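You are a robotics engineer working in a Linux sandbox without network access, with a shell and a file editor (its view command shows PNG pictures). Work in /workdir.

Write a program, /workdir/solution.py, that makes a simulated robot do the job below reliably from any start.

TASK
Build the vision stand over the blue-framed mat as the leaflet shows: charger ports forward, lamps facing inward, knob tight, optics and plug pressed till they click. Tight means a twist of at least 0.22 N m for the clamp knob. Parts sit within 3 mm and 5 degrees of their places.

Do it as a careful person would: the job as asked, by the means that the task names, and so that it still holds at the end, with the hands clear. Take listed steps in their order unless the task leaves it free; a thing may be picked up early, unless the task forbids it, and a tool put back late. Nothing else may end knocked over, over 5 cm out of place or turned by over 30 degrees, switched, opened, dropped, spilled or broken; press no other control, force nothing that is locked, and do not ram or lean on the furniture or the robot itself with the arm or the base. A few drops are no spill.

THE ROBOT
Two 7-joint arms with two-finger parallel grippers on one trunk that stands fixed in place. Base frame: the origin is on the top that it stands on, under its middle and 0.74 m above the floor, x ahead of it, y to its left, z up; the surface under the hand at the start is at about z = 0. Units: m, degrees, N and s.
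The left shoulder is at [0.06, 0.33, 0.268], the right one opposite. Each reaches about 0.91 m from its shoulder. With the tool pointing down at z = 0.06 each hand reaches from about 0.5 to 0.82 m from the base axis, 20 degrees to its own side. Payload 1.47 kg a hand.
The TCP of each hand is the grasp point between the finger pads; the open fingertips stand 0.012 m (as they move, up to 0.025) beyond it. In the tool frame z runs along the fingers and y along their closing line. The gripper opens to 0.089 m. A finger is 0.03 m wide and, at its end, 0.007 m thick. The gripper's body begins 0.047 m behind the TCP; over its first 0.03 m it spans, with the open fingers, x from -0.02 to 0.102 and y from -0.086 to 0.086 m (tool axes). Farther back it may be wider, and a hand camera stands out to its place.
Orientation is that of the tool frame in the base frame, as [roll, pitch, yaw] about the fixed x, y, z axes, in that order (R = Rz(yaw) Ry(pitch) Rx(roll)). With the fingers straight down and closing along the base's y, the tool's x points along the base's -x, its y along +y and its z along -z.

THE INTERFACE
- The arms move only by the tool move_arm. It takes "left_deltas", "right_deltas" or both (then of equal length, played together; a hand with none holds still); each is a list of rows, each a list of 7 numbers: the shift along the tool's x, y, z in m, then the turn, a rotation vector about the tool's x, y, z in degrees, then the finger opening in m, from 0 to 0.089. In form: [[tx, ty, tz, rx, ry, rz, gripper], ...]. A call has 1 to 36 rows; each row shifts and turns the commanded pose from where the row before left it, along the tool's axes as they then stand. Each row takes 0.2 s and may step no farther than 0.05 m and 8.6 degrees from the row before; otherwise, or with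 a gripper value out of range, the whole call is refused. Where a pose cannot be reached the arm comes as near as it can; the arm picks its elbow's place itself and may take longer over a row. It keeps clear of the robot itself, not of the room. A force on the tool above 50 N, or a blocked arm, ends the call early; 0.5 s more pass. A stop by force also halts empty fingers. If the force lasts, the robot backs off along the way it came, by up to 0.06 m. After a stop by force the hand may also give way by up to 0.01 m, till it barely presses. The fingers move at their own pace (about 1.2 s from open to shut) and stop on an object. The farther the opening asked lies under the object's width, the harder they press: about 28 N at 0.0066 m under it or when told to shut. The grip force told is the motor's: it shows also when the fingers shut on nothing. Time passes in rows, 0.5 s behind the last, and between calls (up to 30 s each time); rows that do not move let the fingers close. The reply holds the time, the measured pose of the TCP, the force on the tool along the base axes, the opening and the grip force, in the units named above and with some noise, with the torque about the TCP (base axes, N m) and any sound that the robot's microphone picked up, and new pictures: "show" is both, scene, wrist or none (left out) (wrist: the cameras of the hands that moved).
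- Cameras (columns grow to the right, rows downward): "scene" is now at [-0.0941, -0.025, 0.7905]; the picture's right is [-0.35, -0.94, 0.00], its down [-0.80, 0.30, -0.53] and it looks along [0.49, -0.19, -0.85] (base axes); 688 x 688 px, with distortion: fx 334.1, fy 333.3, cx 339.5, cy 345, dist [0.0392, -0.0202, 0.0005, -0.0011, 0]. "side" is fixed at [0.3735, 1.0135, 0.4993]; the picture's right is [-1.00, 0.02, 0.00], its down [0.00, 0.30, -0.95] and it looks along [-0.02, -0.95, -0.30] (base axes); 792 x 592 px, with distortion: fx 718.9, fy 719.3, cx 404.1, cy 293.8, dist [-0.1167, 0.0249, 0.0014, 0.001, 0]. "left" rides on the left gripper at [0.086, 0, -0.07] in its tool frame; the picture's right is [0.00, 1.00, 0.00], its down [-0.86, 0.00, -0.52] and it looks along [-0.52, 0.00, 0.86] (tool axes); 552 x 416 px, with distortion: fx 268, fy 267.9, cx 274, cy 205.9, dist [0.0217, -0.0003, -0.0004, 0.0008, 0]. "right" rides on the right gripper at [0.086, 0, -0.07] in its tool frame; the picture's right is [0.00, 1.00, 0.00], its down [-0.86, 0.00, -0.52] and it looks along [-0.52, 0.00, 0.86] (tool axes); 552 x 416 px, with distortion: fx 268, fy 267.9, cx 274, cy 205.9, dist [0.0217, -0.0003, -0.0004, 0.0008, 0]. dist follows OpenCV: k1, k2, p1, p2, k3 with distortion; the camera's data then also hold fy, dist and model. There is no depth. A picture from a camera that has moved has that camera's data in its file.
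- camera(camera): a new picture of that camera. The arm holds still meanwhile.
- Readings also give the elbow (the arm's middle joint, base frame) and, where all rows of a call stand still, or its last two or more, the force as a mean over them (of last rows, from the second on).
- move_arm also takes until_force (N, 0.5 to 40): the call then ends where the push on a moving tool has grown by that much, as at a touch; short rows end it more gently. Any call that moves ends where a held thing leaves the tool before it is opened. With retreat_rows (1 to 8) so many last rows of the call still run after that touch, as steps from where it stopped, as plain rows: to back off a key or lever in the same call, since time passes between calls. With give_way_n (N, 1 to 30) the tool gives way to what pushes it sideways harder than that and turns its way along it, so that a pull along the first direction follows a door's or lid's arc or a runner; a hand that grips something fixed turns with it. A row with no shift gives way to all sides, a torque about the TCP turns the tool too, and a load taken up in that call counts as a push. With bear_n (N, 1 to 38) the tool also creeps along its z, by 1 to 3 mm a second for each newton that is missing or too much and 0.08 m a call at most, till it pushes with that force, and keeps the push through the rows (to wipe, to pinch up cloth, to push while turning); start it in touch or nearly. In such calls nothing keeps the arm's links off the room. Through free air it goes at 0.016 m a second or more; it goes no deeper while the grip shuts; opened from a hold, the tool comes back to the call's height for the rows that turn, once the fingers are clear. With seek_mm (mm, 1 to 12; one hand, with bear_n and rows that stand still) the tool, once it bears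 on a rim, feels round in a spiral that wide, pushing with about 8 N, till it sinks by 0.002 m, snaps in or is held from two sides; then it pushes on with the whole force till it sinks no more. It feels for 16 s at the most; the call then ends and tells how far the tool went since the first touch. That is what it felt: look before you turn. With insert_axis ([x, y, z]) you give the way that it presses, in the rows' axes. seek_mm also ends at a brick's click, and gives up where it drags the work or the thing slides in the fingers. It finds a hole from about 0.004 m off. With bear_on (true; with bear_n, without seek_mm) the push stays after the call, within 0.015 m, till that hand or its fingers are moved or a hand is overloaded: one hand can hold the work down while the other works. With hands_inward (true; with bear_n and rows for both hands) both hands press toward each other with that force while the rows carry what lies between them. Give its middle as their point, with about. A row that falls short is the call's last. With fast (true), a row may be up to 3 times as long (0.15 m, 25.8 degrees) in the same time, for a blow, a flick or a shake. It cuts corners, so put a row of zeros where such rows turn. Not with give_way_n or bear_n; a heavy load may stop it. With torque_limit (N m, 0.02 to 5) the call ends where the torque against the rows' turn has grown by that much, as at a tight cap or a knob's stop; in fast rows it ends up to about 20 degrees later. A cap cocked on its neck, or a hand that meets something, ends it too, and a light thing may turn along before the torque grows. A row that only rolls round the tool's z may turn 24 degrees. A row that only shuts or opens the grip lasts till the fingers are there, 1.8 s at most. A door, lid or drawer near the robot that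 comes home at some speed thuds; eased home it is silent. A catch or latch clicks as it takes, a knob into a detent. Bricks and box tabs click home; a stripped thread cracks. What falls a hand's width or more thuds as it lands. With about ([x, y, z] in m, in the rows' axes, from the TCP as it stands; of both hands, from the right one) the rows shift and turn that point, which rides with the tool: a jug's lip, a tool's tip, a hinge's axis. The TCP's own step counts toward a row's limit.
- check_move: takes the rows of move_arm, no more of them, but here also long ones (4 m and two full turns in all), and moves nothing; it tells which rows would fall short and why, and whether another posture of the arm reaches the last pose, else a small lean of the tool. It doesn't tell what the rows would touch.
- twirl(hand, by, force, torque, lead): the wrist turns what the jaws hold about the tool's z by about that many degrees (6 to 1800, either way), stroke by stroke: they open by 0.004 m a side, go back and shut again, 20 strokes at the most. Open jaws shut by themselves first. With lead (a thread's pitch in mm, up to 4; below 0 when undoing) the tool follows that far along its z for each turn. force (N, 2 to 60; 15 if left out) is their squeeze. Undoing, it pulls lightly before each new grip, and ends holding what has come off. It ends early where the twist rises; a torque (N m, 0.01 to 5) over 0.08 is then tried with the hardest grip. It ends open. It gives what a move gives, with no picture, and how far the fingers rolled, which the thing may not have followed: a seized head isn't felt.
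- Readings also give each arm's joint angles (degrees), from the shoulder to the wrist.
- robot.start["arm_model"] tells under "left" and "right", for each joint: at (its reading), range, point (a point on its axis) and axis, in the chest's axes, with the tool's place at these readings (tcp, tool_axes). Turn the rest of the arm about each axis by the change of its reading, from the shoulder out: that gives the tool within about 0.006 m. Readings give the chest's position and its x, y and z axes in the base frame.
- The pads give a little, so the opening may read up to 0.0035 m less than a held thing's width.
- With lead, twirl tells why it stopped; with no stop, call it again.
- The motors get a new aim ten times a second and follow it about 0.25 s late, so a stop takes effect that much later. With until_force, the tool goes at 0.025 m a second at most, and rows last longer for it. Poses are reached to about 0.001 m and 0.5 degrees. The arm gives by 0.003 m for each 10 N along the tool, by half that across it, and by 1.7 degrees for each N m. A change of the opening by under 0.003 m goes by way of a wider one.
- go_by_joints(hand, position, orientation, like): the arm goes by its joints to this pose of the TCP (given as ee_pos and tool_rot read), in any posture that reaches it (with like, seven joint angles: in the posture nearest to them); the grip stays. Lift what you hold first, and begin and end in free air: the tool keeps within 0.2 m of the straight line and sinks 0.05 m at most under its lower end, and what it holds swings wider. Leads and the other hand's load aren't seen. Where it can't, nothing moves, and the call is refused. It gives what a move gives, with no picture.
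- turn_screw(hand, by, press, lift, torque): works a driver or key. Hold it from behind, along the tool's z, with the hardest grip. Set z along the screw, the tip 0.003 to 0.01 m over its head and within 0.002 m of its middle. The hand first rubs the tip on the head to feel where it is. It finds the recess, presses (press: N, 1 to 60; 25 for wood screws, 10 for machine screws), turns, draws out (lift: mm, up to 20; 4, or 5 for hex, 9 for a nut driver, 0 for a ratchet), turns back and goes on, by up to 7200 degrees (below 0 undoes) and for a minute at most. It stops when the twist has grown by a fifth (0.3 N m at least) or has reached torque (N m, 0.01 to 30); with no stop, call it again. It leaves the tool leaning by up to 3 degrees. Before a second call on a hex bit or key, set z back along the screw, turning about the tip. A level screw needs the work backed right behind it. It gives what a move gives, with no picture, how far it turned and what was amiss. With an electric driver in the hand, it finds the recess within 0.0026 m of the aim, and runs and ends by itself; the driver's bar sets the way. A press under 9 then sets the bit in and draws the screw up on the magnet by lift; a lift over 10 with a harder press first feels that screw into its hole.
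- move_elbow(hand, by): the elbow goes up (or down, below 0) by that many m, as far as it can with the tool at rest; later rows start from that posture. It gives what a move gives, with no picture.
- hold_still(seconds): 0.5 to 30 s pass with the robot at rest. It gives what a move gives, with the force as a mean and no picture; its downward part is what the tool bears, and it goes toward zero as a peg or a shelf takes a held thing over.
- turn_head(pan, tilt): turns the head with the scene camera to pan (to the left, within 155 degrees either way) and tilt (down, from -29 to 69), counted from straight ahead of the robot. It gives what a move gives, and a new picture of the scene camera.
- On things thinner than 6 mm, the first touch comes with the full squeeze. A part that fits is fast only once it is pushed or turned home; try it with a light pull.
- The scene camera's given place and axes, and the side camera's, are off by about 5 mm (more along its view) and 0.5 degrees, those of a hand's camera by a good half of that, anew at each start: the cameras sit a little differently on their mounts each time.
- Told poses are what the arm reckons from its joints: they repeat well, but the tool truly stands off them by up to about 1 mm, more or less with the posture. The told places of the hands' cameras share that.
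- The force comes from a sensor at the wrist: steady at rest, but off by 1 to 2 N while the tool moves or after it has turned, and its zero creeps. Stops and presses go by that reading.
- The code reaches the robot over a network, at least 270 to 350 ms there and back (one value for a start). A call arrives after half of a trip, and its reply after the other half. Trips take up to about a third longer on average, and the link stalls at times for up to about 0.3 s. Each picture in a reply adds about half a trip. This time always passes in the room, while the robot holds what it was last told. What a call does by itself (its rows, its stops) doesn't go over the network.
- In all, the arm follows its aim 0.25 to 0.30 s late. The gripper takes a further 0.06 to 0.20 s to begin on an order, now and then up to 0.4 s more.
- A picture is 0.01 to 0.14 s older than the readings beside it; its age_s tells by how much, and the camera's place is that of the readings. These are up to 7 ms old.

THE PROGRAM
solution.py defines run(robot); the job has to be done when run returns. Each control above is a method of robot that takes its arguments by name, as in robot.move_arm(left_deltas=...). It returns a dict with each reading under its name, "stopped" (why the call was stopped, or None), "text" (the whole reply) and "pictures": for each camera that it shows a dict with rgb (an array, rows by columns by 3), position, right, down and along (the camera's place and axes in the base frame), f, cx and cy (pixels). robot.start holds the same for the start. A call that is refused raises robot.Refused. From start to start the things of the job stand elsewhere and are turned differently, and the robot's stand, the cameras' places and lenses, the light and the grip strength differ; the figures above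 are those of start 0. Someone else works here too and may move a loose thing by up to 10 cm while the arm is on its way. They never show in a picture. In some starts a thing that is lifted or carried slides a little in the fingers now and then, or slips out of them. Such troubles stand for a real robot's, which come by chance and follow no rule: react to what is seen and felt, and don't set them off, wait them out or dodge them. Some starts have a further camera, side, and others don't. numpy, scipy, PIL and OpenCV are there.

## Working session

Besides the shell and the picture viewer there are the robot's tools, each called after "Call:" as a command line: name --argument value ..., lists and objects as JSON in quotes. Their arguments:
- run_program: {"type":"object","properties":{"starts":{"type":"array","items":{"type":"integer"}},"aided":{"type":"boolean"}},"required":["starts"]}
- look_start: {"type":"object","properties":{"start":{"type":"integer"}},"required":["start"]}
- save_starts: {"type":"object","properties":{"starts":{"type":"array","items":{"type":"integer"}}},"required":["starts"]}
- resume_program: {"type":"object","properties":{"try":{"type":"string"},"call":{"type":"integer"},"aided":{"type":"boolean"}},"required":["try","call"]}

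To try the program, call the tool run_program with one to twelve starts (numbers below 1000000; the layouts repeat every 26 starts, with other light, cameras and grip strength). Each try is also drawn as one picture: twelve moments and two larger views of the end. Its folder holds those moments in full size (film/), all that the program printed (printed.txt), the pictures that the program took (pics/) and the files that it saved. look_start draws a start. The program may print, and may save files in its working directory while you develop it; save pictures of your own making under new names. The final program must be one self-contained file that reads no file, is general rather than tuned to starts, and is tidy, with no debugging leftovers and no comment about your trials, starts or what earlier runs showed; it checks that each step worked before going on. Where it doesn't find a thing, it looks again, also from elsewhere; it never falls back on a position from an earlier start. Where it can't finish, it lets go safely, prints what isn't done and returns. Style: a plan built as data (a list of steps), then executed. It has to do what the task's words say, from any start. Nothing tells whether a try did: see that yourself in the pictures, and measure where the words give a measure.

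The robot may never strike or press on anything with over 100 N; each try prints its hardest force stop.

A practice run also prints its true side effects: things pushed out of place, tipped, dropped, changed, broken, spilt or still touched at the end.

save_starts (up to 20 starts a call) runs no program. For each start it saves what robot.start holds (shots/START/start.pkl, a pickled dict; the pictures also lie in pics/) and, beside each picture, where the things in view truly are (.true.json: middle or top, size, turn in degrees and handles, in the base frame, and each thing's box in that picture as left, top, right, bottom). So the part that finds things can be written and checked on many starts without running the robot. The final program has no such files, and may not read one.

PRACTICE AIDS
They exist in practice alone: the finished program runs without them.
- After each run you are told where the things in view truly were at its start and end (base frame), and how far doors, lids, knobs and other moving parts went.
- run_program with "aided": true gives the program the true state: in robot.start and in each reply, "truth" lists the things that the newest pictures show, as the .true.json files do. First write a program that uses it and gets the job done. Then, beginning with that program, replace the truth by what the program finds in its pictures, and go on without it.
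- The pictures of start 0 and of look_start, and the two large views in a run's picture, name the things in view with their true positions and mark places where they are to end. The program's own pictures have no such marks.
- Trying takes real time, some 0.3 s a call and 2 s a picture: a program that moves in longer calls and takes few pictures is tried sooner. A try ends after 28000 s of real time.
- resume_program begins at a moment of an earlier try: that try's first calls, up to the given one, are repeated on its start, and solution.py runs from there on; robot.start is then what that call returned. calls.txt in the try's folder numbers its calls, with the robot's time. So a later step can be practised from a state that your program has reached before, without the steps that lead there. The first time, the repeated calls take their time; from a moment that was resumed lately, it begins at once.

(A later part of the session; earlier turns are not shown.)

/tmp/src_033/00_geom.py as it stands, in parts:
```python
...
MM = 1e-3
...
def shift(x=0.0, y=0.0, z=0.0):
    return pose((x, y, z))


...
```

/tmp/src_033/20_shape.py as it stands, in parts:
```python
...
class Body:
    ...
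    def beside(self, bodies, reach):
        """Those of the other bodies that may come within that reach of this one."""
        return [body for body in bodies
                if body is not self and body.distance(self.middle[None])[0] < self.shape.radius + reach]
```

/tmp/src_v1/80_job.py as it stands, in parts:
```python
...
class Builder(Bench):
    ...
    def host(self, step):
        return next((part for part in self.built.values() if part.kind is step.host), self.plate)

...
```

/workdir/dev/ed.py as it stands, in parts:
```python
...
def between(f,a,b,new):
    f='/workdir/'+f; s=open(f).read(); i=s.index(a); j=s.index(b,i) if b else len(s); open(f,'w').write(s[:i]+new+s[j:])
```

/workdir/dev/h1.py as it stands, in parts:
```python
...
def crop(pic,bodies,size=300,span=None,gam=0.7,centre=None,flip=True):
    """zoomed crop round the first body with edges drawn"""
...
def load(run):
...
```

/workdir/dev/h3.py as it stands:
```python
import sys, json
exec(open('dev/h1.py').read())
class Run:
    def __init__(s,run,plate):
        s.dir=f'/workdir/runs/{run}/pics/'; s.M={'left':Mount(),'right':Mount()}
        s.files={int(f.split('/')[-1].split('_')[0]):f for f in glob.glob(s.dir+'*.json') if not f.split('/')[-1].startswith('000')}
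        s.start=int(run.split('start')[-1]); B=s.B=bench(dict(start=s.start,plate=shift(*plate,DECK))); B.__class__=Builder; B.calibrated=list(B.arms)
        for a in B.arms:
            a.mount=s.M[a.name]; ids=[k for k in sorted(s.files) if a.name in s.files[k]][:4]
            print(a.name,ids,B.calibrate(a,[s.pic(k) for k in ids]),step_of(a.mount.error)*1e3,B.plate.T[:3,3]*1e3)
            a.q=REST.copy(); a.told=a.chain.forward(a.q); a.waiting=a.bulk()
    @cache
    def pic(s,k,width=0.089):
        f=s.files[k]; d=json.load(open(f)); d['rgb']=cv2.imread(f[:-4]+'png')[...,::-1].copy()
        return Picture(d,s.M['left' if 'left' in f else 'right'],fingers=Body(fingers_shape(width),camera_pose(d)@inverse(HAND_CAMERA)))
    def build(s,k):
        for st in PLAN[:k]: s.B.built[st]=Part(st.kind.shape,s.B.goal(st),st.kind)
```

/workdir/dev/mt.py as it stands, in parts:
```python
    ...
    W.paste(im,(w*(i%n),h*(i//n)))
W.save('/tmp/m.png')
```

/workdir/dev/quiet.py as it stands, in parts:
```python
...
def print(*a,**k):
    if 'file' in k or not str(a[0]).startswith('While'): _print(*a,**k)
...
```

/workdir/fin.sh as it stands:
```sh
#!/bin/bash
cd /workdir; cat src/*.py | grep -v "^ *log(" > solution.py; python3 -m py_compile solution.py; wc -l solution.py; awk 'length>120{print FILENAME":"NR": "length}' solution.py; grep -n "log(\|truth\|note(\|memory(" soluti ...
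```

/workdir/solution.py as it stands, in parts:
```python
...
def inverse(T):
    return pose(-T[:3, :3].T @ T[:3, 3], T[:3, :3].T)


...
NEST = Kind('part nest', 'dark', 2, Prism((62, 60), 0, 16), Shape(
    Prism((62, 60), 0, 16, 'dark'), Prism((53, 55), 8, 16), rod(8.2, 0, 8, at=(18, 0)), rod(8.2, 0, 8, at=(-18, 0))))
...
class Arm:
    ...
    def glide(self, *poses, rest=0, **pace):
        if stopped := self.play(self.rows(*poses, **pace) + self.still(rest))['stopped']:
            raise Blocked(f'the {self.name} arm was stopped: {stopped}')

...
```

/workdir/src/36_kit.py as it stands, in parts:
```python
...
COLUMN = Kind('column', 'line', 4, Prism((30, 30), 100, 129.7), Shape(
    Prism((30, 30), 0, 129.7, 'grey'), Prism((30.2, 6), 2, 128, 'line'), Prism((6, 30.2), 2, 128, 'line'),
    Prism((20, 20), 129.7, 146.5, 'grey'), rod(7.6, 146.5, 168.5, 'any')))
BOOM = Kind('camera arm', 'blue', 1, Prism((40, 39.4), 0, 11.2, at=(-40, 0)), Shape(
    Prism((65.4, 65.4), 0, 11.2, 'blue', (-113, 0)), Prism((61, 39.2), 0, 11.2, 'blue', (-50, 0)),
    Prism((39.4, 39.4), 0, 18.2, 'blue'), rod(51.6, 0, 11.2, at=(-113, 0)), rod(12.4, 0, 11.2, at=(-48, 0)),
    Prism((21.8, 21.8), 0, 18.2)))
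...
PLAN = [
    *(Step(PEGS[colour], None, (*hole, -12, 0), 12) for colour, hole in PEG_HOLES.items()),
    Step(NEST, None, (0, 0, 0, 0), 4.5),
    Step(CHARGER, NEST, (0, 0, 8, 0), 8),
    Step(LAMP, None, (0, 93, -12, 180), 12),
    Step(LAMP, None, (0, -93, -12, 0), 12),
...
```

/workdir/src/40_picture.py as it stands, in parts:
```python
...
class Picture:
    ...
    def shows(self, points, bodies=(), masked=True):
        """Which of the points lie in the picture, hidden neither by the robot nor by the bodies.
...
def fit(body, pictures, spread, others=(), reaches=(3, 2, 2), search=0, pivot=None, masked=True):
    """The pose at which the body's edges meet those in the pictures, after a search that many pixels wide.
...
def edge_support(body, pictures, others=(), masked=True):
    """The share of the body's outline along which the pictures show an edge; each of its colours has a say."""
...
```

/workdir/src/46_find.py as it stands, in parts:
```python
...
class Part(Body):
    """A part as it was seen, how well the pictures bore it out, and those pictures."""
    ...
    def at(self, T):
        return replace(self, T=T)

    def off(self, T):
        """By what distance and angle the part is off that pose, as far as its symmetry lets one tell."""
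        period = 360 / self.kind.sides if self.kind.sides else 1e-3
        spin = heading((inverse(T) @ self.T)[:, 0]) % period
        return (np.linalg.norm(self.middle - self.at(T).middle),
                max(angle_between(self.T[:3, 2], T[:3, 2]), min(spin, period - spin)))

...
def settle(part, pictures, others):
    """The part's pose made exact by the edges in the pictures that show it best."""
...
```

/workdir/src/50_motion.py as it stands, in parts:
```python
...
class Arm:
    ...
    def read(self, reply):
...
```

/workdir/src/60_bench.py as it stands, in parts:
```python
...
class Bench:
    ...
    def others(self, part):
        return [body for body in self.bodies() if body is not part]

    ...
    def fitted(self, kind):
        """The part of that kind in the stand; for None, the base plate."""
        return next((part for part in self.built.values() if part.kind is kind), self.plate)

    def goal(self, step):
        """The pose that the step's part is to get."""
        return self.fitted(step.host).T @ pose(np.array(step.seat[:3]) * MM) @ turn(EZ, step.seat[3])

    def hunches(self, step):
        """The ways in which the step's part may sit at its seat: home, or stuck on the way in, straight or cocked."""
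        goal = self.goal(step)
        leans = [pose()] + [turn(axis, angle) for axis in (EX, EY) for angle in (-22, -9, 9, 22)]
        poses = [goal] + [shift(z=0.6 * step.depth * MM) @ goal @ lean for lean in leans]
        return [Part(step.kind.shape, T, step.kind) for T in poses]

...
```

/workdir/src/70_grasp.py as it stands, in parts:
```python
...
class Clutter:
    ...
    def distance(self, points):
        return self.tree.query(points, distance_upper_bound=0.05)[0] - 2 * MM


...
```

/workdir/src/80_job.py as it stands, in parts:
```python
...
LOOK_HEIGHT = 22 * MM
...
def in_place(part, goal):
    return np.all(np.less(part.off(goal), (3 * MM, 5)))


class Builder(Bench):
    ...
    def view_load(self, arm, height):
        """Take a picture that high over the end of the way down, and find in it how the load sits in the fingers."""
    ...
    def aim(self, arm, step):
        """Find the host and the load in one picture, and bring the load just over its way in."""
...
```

```bash
cd /workdir && cat > /tmp/a.py <<'E'
exec(open('dev/h3.py').read())
R=Run('041_start195',(0.335,-0.155)); R.build(9); B=R.B
st=PLAN[9]; goal=B.goal(st); part=Part(BOOM.shape,goal,BOOM); others=B.others(part); o=part.beside(others,0.12)
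ims=[]
for k in (542,576,605):
    ps=[R.pic(k,0.054)]; s=part.at(fit(part,ps,(1,1,3,.3,.3,2),o,search=10)); print(k,(s.T-goal)[:3,3]*1e3,np.round(s.off(goal),4),round(edge_support(s,ps,o),2))
for ids in ([546,548,550,552],[580,582,584,586],[609,611,613,615],[641,643,645,647],[726,728,730,732]):
    ps=[R.pic(k) for k in ids]
    c=fit(B.fitted(COLUMN),ps,(2,2,.5,.05,.05,0),[B.plate,part],search=8); print(ids,'column',(c-B.fitted(COLUMN).T)[:3,3]*1e3)
    for s in [settle(part,ps,others),max((settle(h,ps,others) for h in B.hunches(st)),key=lambda p:p.rating)]:
        print('   ',(s.T-goal)[:3,3]*1e3,np.round(s.off(goal),4),round(s.tilt,1),'r',round(s.rating,2),'sunk',[float(round(-b.distance(s.cloud).min()*1e3,1)) for b in s.beside(others,0)],'edge',round(edge_support(s,ps,others),2))
    ims.append(crop(ps[1],[s],size=400,flip=False))
ims+=[cv2.resize(R.pic(k).rgb,(400,400)) for k in (535,569,598)]
cv2.imwrite('/tmp/m.png',np.vstack([np.hstack(ims[:4]),np.hstack(ims[4:])])[...,::-1])
E
export OMP_NUM_THREADS=1 OPENBLAS_NUM_THREADS=1; python3 /tmp/a.py; python3 - <<'E'
import json,glob,numpy as np
for k in (524,535,542,562,569,576,591,598,605,620):
    d=json.load(open(glob.glob(f'/workdir/runs/041_start195/pics/{k}_*.json')[0])); p=np.array(d['position']); al=np.array(d['along']); dn=np.array(d['down'])
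    X=-0.5175*al-0.8557*dn; Z=0.8557*al-0.5175*dn; print(k,np.round((p-0.086*X+0.07*Z)*1e3,1),np.round(X,2),np.round(Z,2))
E
```

```text
left [5, 11, 18, 21] True [-0.33  1.82  2.62 -0.88 -1.5  -0.04] [ 334.87 -155.56   15.95]
right [31, 33, 36, 38] True [ 2.56 -2.38 -4.85  1.54  2.01 -1.44] [ 335.6  -154.61   15.95]
542 [-1.6  -0.23  1.36] [0.  1.5] 0.91
576 [-0.89 -1.66  0.52] [0.   1.07] 0.82
605 [-1.4  -2.08  0.5 ] [0.   0.64] 0.81
[546, 548, 550, 552] column [-0.2  -0.19 -0.63]
    [-0.31  0.05 -1.29] [0.   0.03] 0.0 r 0.66 sunk [1.0] edge 0.82
    [-0.32  0.03 -1.15] [0.   0.05] 0.0 r 0.72 sunk [0.8] edge 0.82
[580, 582, 584, 586] column [-1.11 -1.49 -0.39]
    [-1.08 -1.43 -1.52] [0.   0.12] 0.0 r 0.66 sunk [1.2] edge 0.8
    [-1.08 -1.45 -1.81] [0.   0.11] 0.0 r 0.71 sunk [1.5] edge 0.8
[609, 611, 613, 615] column [-0.99 -1.34 -0.52]
    [-1.01 -1.26 -1.73] [0.   0.15] 0.0 r 0.66 sunk [1.4] edge 0.81
    [-1.07 -1.29 -1.37] [0.   0.16] 0.0 r 0.66 sunk [1.1] edge 0.81
[641, 643, 645, 647] column [-1.36 -1.35 -0.68]
    [-1.39 -1.15  1.72] [0.   0.07] 0.0 r 0.56 sunk [0.5] edge 0.7
    [-1.47 -1.45  2.87] [0.   0.27] 0.0 r 0.62 sunk [0.6] edge 0.67
[726, 728, 730, 732] column [-1.3  -1.47 -0.54]
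    [-1.35 -1.48  1.75] [0.   0.06] 0.0 r 0.61 sunk [0.6] edge 0.69
    [-1.18 -1.28  5.8 ] [0.   2.99] 3.0 r 0.77 sunk [0.6] edge 0.85
524 [ 472.1 -329.2   65.7] [-1.   -0.    0.01] [-0.01 -0.   -1.  ]
535 [ 413.5 -155.6  210.3] [-1. -0. -0.] [ 0. -0. -1.]
542 [ 414.1 -154.3  216.4] [-1.    0.01 -0.01] [ 0.01 -0.01 -1.  ]
562 [ 408.4 -154.2  224.1] [-1. -0.  0.] [-0.    0.01 -1.  ]
569 [ 411.6 -155.5  204.9] [-1. -0. -0.] [ 0.  0. -1.]
576 [ 406.2 -156.4  208.6] [-1.   -0.01  0.01] [-0.01 -0.   -1.  ]
591 [ 407.5 -155.7  223.3] [-1.   -0.    0.01] [-0.01  0.   -1.  ]
598 [ 411.1 -155.2  203.8] [-1. -0.  0.] [-0.  0. -1.]
605 [ 408.6 -156.1  208.5] [-1.   -0.    0.02] [-0.02 -0.   -1.  ]
620 [ 415.7 -153.5  231.9] [-1. -0. -0.] [ 0.  0. -1.]
```

View /tmp/m.png

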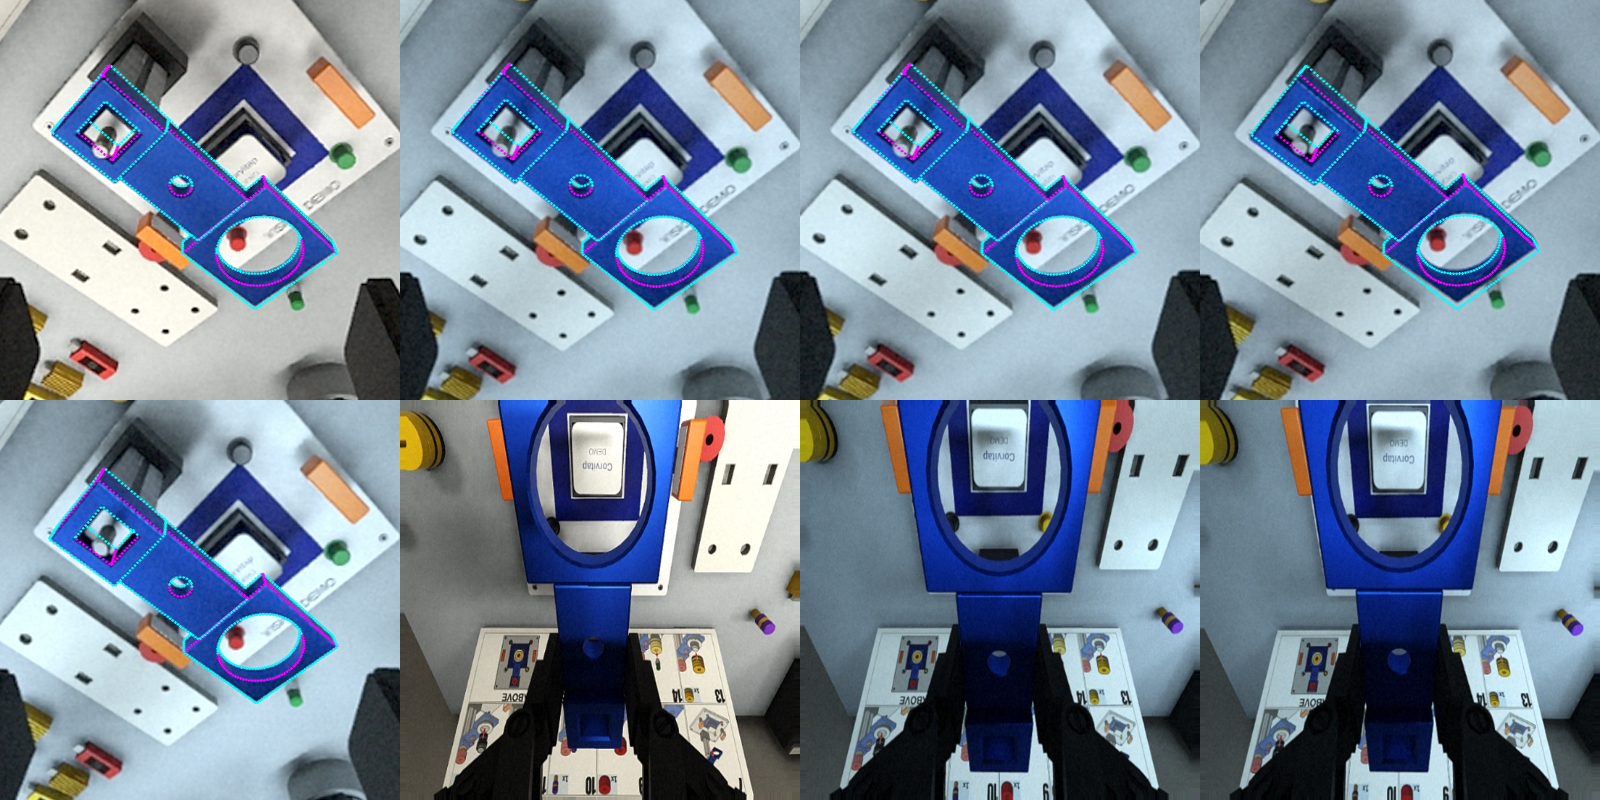

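```bash
cd /workdir && cat > /tmp/a.py <<'E'
exec(open('dev/h3.py').read())
R=Run('041_start195',(0.335,-0.155)); R.build(9); B=R.B
st=PLAN[9]; goal=B.goal(st); host=B.fitted(COLUMN); T0=host.T
for k,dx,ids in ((535,0,[546,548,550,552]),(569,3,[580,582,584,586]),(598,3,[609,611,613,615])):
    p=R.pic(k,0.039); held=Part(BOOM.shape,shift(dx*MM,0,39*MM)@goal,BOOM); held.T=fit(held,[p],(3,1,3,.3,2,.3),search=10,masked=False)
    o=host.beside(B.others(host),0.1)+[held]
    print(k,'held',(held.T-goal)[:3,3]*1e3,'visible share',round(p.shows(host.cloud,o).mean(),2),end=' fits: ')
    for d in (-1,0,1,3): print((fit(host.at(shift(d*MM)@T0),[p],(1.5,1.5,.5,.05,.05,0),o,search=8)-T0)[:2,3]*1e3,end=' ')
    print()
ps=[R.pic(k) for k in (609,611,613,615)]
for dx in (0,3,6,8):
    host.T=shift(dx*MM)@T0; part=Part(BOOM.shape,goal,BOOM); s=settle(part,ps,B.others(part)); print('column belief off by',dx,'rating',round(s.rating,2),'in place',in_place(s,B.goal(st)))
E
export OMP_NUM_THREADS=1 OPENBLAS_NUM_THREADS=1; python3 /tmp/a.py
```

```text
left [5, 11, 18, 21] True [-0.33  1.82  2.62 -0.88 -1.5  -0.04] [ 334.87 -155.56   15.95]
right [31, 33, 36, 38] True [ 2.56 -2.38 -4.85  1.54  2.01 -1.44] [ 335.6  -154.61   15.95]
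535 held [-0.93 -1.31 40.2 ] visible share 0.02 fits: [-2.   -0.29] [2.31 0.  ] [2.54 0.  ] [2.93 0.  ] 
569 held [ 4.98 -1.18 38.99] visible share 0.01 fits: [-1.  0.] [0. 0.] [1. 0.] [ 2.9 -0. ] 
598 held [ 1.83 -0.96 42.34] visible share 0.02 fits: [-1.  0.] [0. 0.] [1. 0.] [4.46 0.  ] 
column belief off by 0 rating 0.66 in place True
column belief off by 3 rating 0.46 in place False
column belief off by 6 rating 0.0 in place False
column belief off by 8 rating 0.0 in place False
```

```bash
cd /workdir && python3 - <<'E'
exec(open('dev/ed.py').read())
between('src/80_job.py','    def aim(self, arm, step):','        seat = self.goal(step) @ inverse(arm.load.T)\n        arm.glide(','''    def aim(self, arm, step):
        """Find the load and its host in one picture, and bring the load just over its way in.

        The camera arm hides its host from the hand, so it goes by the place that the host was given.
        """
        picture, host = self.view_load(arm, step.depth * MM + LOOK_HEIGHT), self.fitted(step.host)
        if step.kind is not BOOM:
            others = host.beside(self.others(host), 0.1) + [arm.load.at(arm.T @ arm.load.T)]
            spin = 1 if step.host in (None, NEST, BOOM) else 0
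            host.T = fit(host, [picture], (1.5, 1.5, 0.5, 0.05, 0.05, spin), others, search=8)
''')
E
./fin.sh; python3 /tmp/unused.py; diff /tmp/final_v2.py solution.py; cp solution.py /tmp/final_v3.py
```

```text
2600 solution.py
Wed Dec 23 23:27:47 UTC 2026
unused ['_', 'run']
undefined ['trouble']
2379,2385c2379,2387
<         """Find the host and the load in one picture, and bring the load just over its way in."""
<         picture = self.view_load(arm, step.depth * MM + LOOK_HEIGHT)
<         host = self.fitted(step.host)
<         others = host.beside(self.others(host), 0.1) + [arm.load.at(arm.T @ arm.load.T)]
<         spin = 1 if step.host in (None, NEST, BOOM) else 0
<         T = fit(host, [picture], (1.5, 1.5, 0.5, 0.05, 0.05, spin), others, search=8)
<         host.T = T
---
>         """Find the load and its host in one picture, and bring the load just over its way in.
> 
>         The camera arm hides its host from the hand, so it goes by the place that the host was given.
>         """
>         picture, host = self.view_load(arm, step.depth * MM + LOOK_HEIGHT), self.fitted(step.host)
>         if step.kind is not BOOM:
>             others = host.beside(self.others(host), 0.1) + [arm.load.at(arm.T @ arm.load.T)]
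>             spin = 1 if step.host in (None, NEST, BOOM) else 0
>             host.T = fit(host, [picture], (1.5, 1.5, 0.5, 0.05, 0.05, spin), others, search=8)
```

Call:
run_program --starts '[221,211,219,223,224]'

```text
start 221: the program ran to its end; ended at 2439 s after 864 calls; force stops 0; side effects: none; picture: runs/042_start221/film.png
truly, at the start (base frame, m): corner peg middle [0.125, 0.06, 0.015], turned -40.0 degrees; corner peg middle [0.128, -0.06, 0.015], turned -69.0 degrees; corner peg middle [0.368, 0.118, 0.015], turned 99.0 degrees; corner peg middle [0.205, -0.202, 0.008], turned 91.0 degrees; side lamp middle [0.549, 0.082, 0.032], turned -89.0 degrees; side lamp middle [0.228, -0.108, 0.032], turned 153.0 degrees; part nest middle [0.152, -0.189, 0.008], turned -98.0 degrees; demo charger middle [0.27, -0.443, 0.015], turned -7.0 degrees; column middle [0.558, -0.435, 0.085], turned -108.0 degrees; camera arm middle [0.444, -0.33, 0.01], turned -90.0 degrees; clamp collar middle [0.497, -0.188, 0.005], turned 124.0 degrees; clamp knob middle [0.32, -0.027, 0.011], turned 52.0 degrees; ring light middle [0.212, -0.33, 0.014], turned 121.0 degrees; lens middle [0.386, -0.457, 0.021], turned -107.0 degrees; camera middle [0.321, -0.368, 0.019], turned 8.0 degrees; radio plug middle [0.171, -0.084, 0.018], turned 134.0 degrees
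truly, at the end (base frame, m): corner peg middle [0.273, -0.093, 0.019], turned -65.0 degrees; corner peg middle [0.273, -0.217, 0.019], turned -26.0 degrees; corner peg middle [0.397, -0.093, 0.019], turned 133.0 degrees; corner peg middle [0.397, -0.217, 0.019], turned -72.0 degrees; side lamp middle [0.335, -0.062, 0.036], turned -90.0 degrees; side lamp middle [0.335, -0.248, 0.036], turned 90.0 degrees; part nest middle [0.335, -0.155, 0.024], turned 90.0 degrees; demo charger middle [0.334, -0.155, 0.039], turned -90.0 degrees; column middle [0.447, -0.155, 0.101], turned 180.0 degrees; camera arm middle [0.384, -0.155, 0.155], turned -90.0 degrees; clamp collar middle [0.447, -0.154, 0.17], turned 59.0 degrees; clamp knob middle [0.447, -0.154, 0.186], turned -144.0 degrees; ring light middle [0.334, -0.155, 0.155], turned 89.0 degrees; lens middle [0.334, -0.155, 0.167], turned -29.0 degrees; camera middle [0.333, -0.154, 0.201], turned 119.0 degrees; radio plug middle [0.333, -0.154, 0.228], turned -86.0 degrees
While handling the black peg: the black peg is not where it was.
While handling the charger: the right arm was stopped: stopped (right hand): the held thing left the tool; the commanded pose is now the measured one.
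While handling the ring light: the left arm was stopped: stopped in row 3 (left hand): the held thing left the tool; the commanded pose is now the measured one.
While handling the lens: the right arm was stopped: stopped in row 6 (right hand): the held thing left the tool; the commanded pose is now the measured one.
The vision stand is built.

start 211: the program ran to its end; ended at 1846 s after 637 calls; force stops 0; side effects: none; picture: runs/042_start211/film.png
truly, at the start (base frame, m): corner peg middle [0.203, -0.02, 0.015], turned 42.0 degrees; corner peg middle [0.255, 0.075, 0.015], turned -43.0 degrees; corner peg middle [0.139, 0.11, 0.015], turned -18.0 degrees; corner peg middle [0.513, 0.002, 0.015], turned 42.0 degrees; side lamp middle [0.48, 0.189, 0.032], turned -17.0 degrees; side lamp middle [0.206, 0.185, 0.032], turned 131.0 degrees; part nest middle [0.141, -0.171, 0.008], turned -40.0 degrees; demo charger middle [0.276, -0.293, 0.015], turned 53.0 degrees; column middle [0.504, -0.322, 0.085], turned 111.0 degrees; camera arm middle [0.444, -0.23, 0.01], turned -90.0 degrees; clamp collar middle [0.376, 0.204, 0.005], turned 33.0 degrees; clamp knob middle [0.492, 0.088, 0.011], turned -93.0 degrees; ring light middle [0.024, -0.226, 0.014], turned 158.0 degrees; lens middle [0.581, -0.313, 0.021], turned 35.0 degrees; camera middle [0.128, -0.049, 0.019], turned 12.0 degrees; radio plug middle [0.227, -0.147, 0.018], turned 63.0 degrees
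truly, at the end (base frame, m): corner peg middle [0.273, 0.007, 0.019], turned 98.0 degrees; corner peg middle [0.273, -0.117, 0.019], turned -103.0 degrees; corner peg middle [0.397, 0.007, 0.019], turned 24.0 degrees; corner peg middle [0.397, -0.117, 0.019], turned 175.0 degrees; side lamp middle [0.335, 0.038, 0.036], turned -90.0 degrees; side lamp middle [0.335, -0.148, 0.036], turned 90.0 degrees; part nest middle [0.335, -0.055, 0.024], turned 90.0 degrees; demo charger middle [0.335, -0.055, 0.039], turned -90.0 degrees; column middle [0.447, -0.055, 0.101], turned 0.0 degrees; camera arm middle [0.384, -0.055, 0.155], turned -90.0 degrees; clamp collar middle [0.447, -0.054, 0.17], turned -28.0 degrees; clamp knob middle [0.447, -0.055, 0.186], turned -170.0 degrees; ring light middle [0.334, -0.055, 0.155], turned 58.0 degrees; lens middle [0.334, -0.055, 0.167], turned -71.0 degrees; camera middle [0.334, -0.055, 0.201], turned -165.0 degrees; radio plug middle [0.333, -0.055, 0.229], turned 84.0 degrees
While handling the camera arm: the camera arm is not where it was.
While handling the ring light: the left arm has no clear way.
While handling the ring light: the left arm has no clear way.
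While handling the camera: the left arm was stopped: stopped in row 7 (left hand): the held thing left the tool; the commanded pose is now the measured one.
The vision stand is built.

start 219: the program ran to its end; ended at 2072 s after 745 calls; force stops 0; side effects: none; picture: runs/042_start219/film.png
truly, at the start (base frame, m): corner peg middle [0.125, 0.125, 0.015], turned -3.0 degrees; corner peg middle [0.467, 0.122, 0.015], turned 138.0 degrees; corner peg middle [0.172, 0.1, 0.015], turned -72.0 degrees; corner peg middle [0.183, -0.228, 0.015], turned 78.0 degrees; side lamp middle [0.15, -0.041, 0.032], turned 98.0 degrees; side lamp middle [0.202, -0.002, 0.032], turned -2.0 degrees; part nest middle [0.079, -0.126, 0.008], turned -54.0 degrees; demo charger middle [0.376, -0.363, 0.015], turned -58.0 degrees; column middle [0.502, -0.132, 0.085], turned -54.0 degrees; camera arm middle [0.444, -0.28, 0.01], turned -90.0 degrees; clamp collar middle [0.142, 0.182, 0.005], turned -162.0 degrees; clamp knob middle [0.541, 0.178, 0.011], turned -68.0 degrees; ring light middle [0.247, -0.263, 0.014], turned 80.0 degrees; lens middle [0.19, -0.352, 0.021], turned -40.0 degrees; camera middle [0.52, -0.373, 0.019], turned 1.0 degrees; radio plug middle [0.122, 0.004, 0.018], turned 119.0 degrees
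truly, at the end (base frame, m): corner peg middle [0.273, -0.043, 0.019], turned 74.0 degrees; corner peg middle [0.273, -0.167, 0.019], turned -160.0 degrees; corner peg middle [0.397, -0.043, 0.019], turned -155.0 degrees; corner peg middle [0.397, -0.167, 0.019], turned 110.0 degrees; side lamp middle [0.335, -0.198, 0.036], turned 90.0 degrees; side lamp middle [0.335, -0.012, 0.036], turned -89.0 degrees; part nest middle [0.335, -0.105, 0.024], turned -90.0 degrees; demo charger middle [0.335, -0.104, 0.039], turned -90.0 degrees; column middle [0.447, -0.105, 0.101], turned -90.0 degrees; camera arm middle [0.384, -0.105, 0.155], turned -90.0 degrees; clamp collar middle [0.447, -0.105, 0.17], turned 123.0 degrees; clamp knob middle [0.447, -0.105, 0.186], turned 18.0 degrees; ring light middle [0.334, -0.105, 0.155], turned -27.0 degrees; lens middle [0.334, -0.105, 0.167], turned -75.0 degrees; camera middle [0.334, -0.105, 0.201], turned 91.0 degrees; radio plug middle [0.333, -0.105, 0.228], turned 89.0 degrees
The vision stand is built.

start 223: the program ran to its end; ended at 2188 s after 820 calls; force stops 0; side effects: none; picture: runs/042_start223/film.png
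truly, at the start (base frame, m): corner peg middle [0.55, 0.251, 0.015], turned -81.0 degrees; corner peg middle [0.497, -0.007, 0.015], turned -133.0 degrees; corner peg middle [0.255, 0.205, 0.008], turned 6.0 degrees; corner peg middle [0.132, -0.052, 0.015], turned 95.0 degrees; side lamp middle [0.066, 0.07, 0.032], turned -77.0 degrees; side lamp middle [0.319, 0.068, 0.032], turned 156.0 degrees; part nest middle [0.129, -0.2, 0.008], turned -29.0 degrees; demo charger middle [0.173, -0.324, 0.015], turned 126.0 degrees; column middle [0.517, -0.343, 0.085], turned -84.0 degrees; camera arm middle [0.411, -0.215, 0.01], turned 82.0 degrees; clamp collar middle [0.128, 0.106, 0.005], turned 74.0 degrees; clamp knob middle [0.495, 0.118, 0.011], turned -153.0 degrees; ring light middle [0.331, -0.313, 0.014], turned -111.0 degrees; lens middle [0.58, -0.344, 0.021], turned 128.0 degrees; camera middle [0.197, -0.07, 0.019], turned 88.0 degrees; radio plug middle [0.564, 0.184, 0.018], turned -94.0 degrees
truly, at the end (base frame, m): corner peg middle [0.273, 0.007, 0.019], turned -75.0 degrees; corner peg middle [0.273, -0.117, 0.019], turned -74.0 degrees; corner peg middle [0.397, 0.007, 0.019], turned -169.0 degrees; corner peg middle [0.397, -0.117, 0.019], turned 69.0 degrees; side lamp middle [0.335, -0.148, 0.036], turned 90.0 degrees; side lamp middle [0.335, 0.038, 0.036], turned -90.0 degrees; part nest middle [0.335, -0.055, 0.024], turned 90.0 degrees; demo charger middle [0.334, -0.056, 0.039], turned -90.0 degrees; column middle [0.447, -0.055, 0.101], turned -90.0 degrees; camera arm middle [0.384, -0.055, 0.155], turned -90.0 degrees; clamp collar middle [0.447, -0.055, 0.17], turned -112.0 degrees; clamp knob middle [0.447, -0.055, 0.186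], turned 145.0 degrees; ring light middle [0.334, -0.055, 0.155], turned -156.0 degrees; lens middle [0.334, -0.055, 0.167], turned -4.0 degrees; camera middle [0.334, -0.055, 0.201], turned -143.0 degrees; radio plug middle [0.333, -0.055, 0.229], turned 35.0 degrees
While handling the yellow peg: the right arm has no clear way.
While handling the green peg: the left arm was stopped: stopped (left hand): the held thing left the tool; the commanded pose is now the measured one.
While handling the column: the right arm was stopped: stopped in row 6 (right hand): the held thing left the tool; the commanded pose is now the measured one.
The vision stand is built.

start 224: the program ran to its end; ended at 1694 s after 622 calls; force stops 0; side effects: none; picture: runs/042_start224/film.png
truly, at the start (base frame, m): corner peg middle [0.145, -0.102, 0.015], turned 39.0 degrees; corner peg middle [0.361, -0.037, 0.015], turned -126.0 degrees; corner peg middle [0.414, -0.023, 0.015], turned -86.0 degrees; corner peg middle [0.131, -0.148, 0.015], turned -49.0 degrees; side lamp middle [0.109, -0.208, 0.032], turned -42.0 degrees; side lamp middle [0.117, -0.055, 0.032], turned -89.0 degrees; part nest middle [0.144, -0.463, 0.008], turned -74.0 degrees; demo charger middle [0.305, -0.496, 0.015], turned 46.0 degrees; column middle [0.414, -0.619, 0.085], turned -178.0 degrees; camera arm middle [0.444, -0.48, 0.01], turned -90.0 degrees; clamp collar middle [0.498, -0.243, 0.005], turned -157.0 degrees; clamp knob middle [0.487, -0.059, 0.011], turned 120.0 degrees; ring light middle [0.029, -0.551, 0.014], turned 110.0 degrees; lens middle [0.442, -0.554, 0.021], turned 113.0 degrees; camera middle [0.336, -0.583, 0.019], turned 24.0 degrees; radio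 plug middle [0.163, -0.29, 0.018], turned 71.0 degrees
truly, at the end (base frame, m): corner peg middle [0.273, -0.243, 0.019], turned -92.0 degrees; corner peg middle [0.273, -0.367, 0.019], turned -2.0 degrees; corner peg middle [0.397, -0.243, 0.019], turned 48.0 degrees; corner peg middle [0.397, -0.367, 0.019], turned 121.0 degrees; side lamp middle [0.335, -0.398, 0.036], turned 90.0 degrees; side lamp middle [0.335, -0.212, 0.036], turned -90.0 degrees; part nest middle [0.335, -0.305, 0.024], turned 90.0 degrees; demo charger middle [0.335, -0.304, 0.039], turned -90.0 degrees; column middle [0.447, -0.305, 0.101], turned 90.0 degrees; camera arm middle [0.384, -0.305, 0.155], turned -90.0 degrees; clamp collar middle [0.447, -0.305, 0.17], turned 147.0 degrees; clamp knob middle [0.447, -0.305, 0.186], turned 171.0 degrees; ring light middle [0.334, -0.305, 0.155], turned -140.0 degrees; lens middle [0.334, -0.305, 0.167], turned -39.0 degrees; camera middle [0.334, -0.305, 0.201], turned -146.0 degrees; radio plug middle [0.334, -0.305, 0.229], turned 135.0 degrees
The vision stand is built.
```

```bash
cd /workdir && cmp solution.py /tmp/final_v3.py && echo same && wc -l solution.py && python3 -c "import ast;ast.parse(open('solution.py').read());print('parses')"
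```

```text
same
2600 solution.py
parses
```

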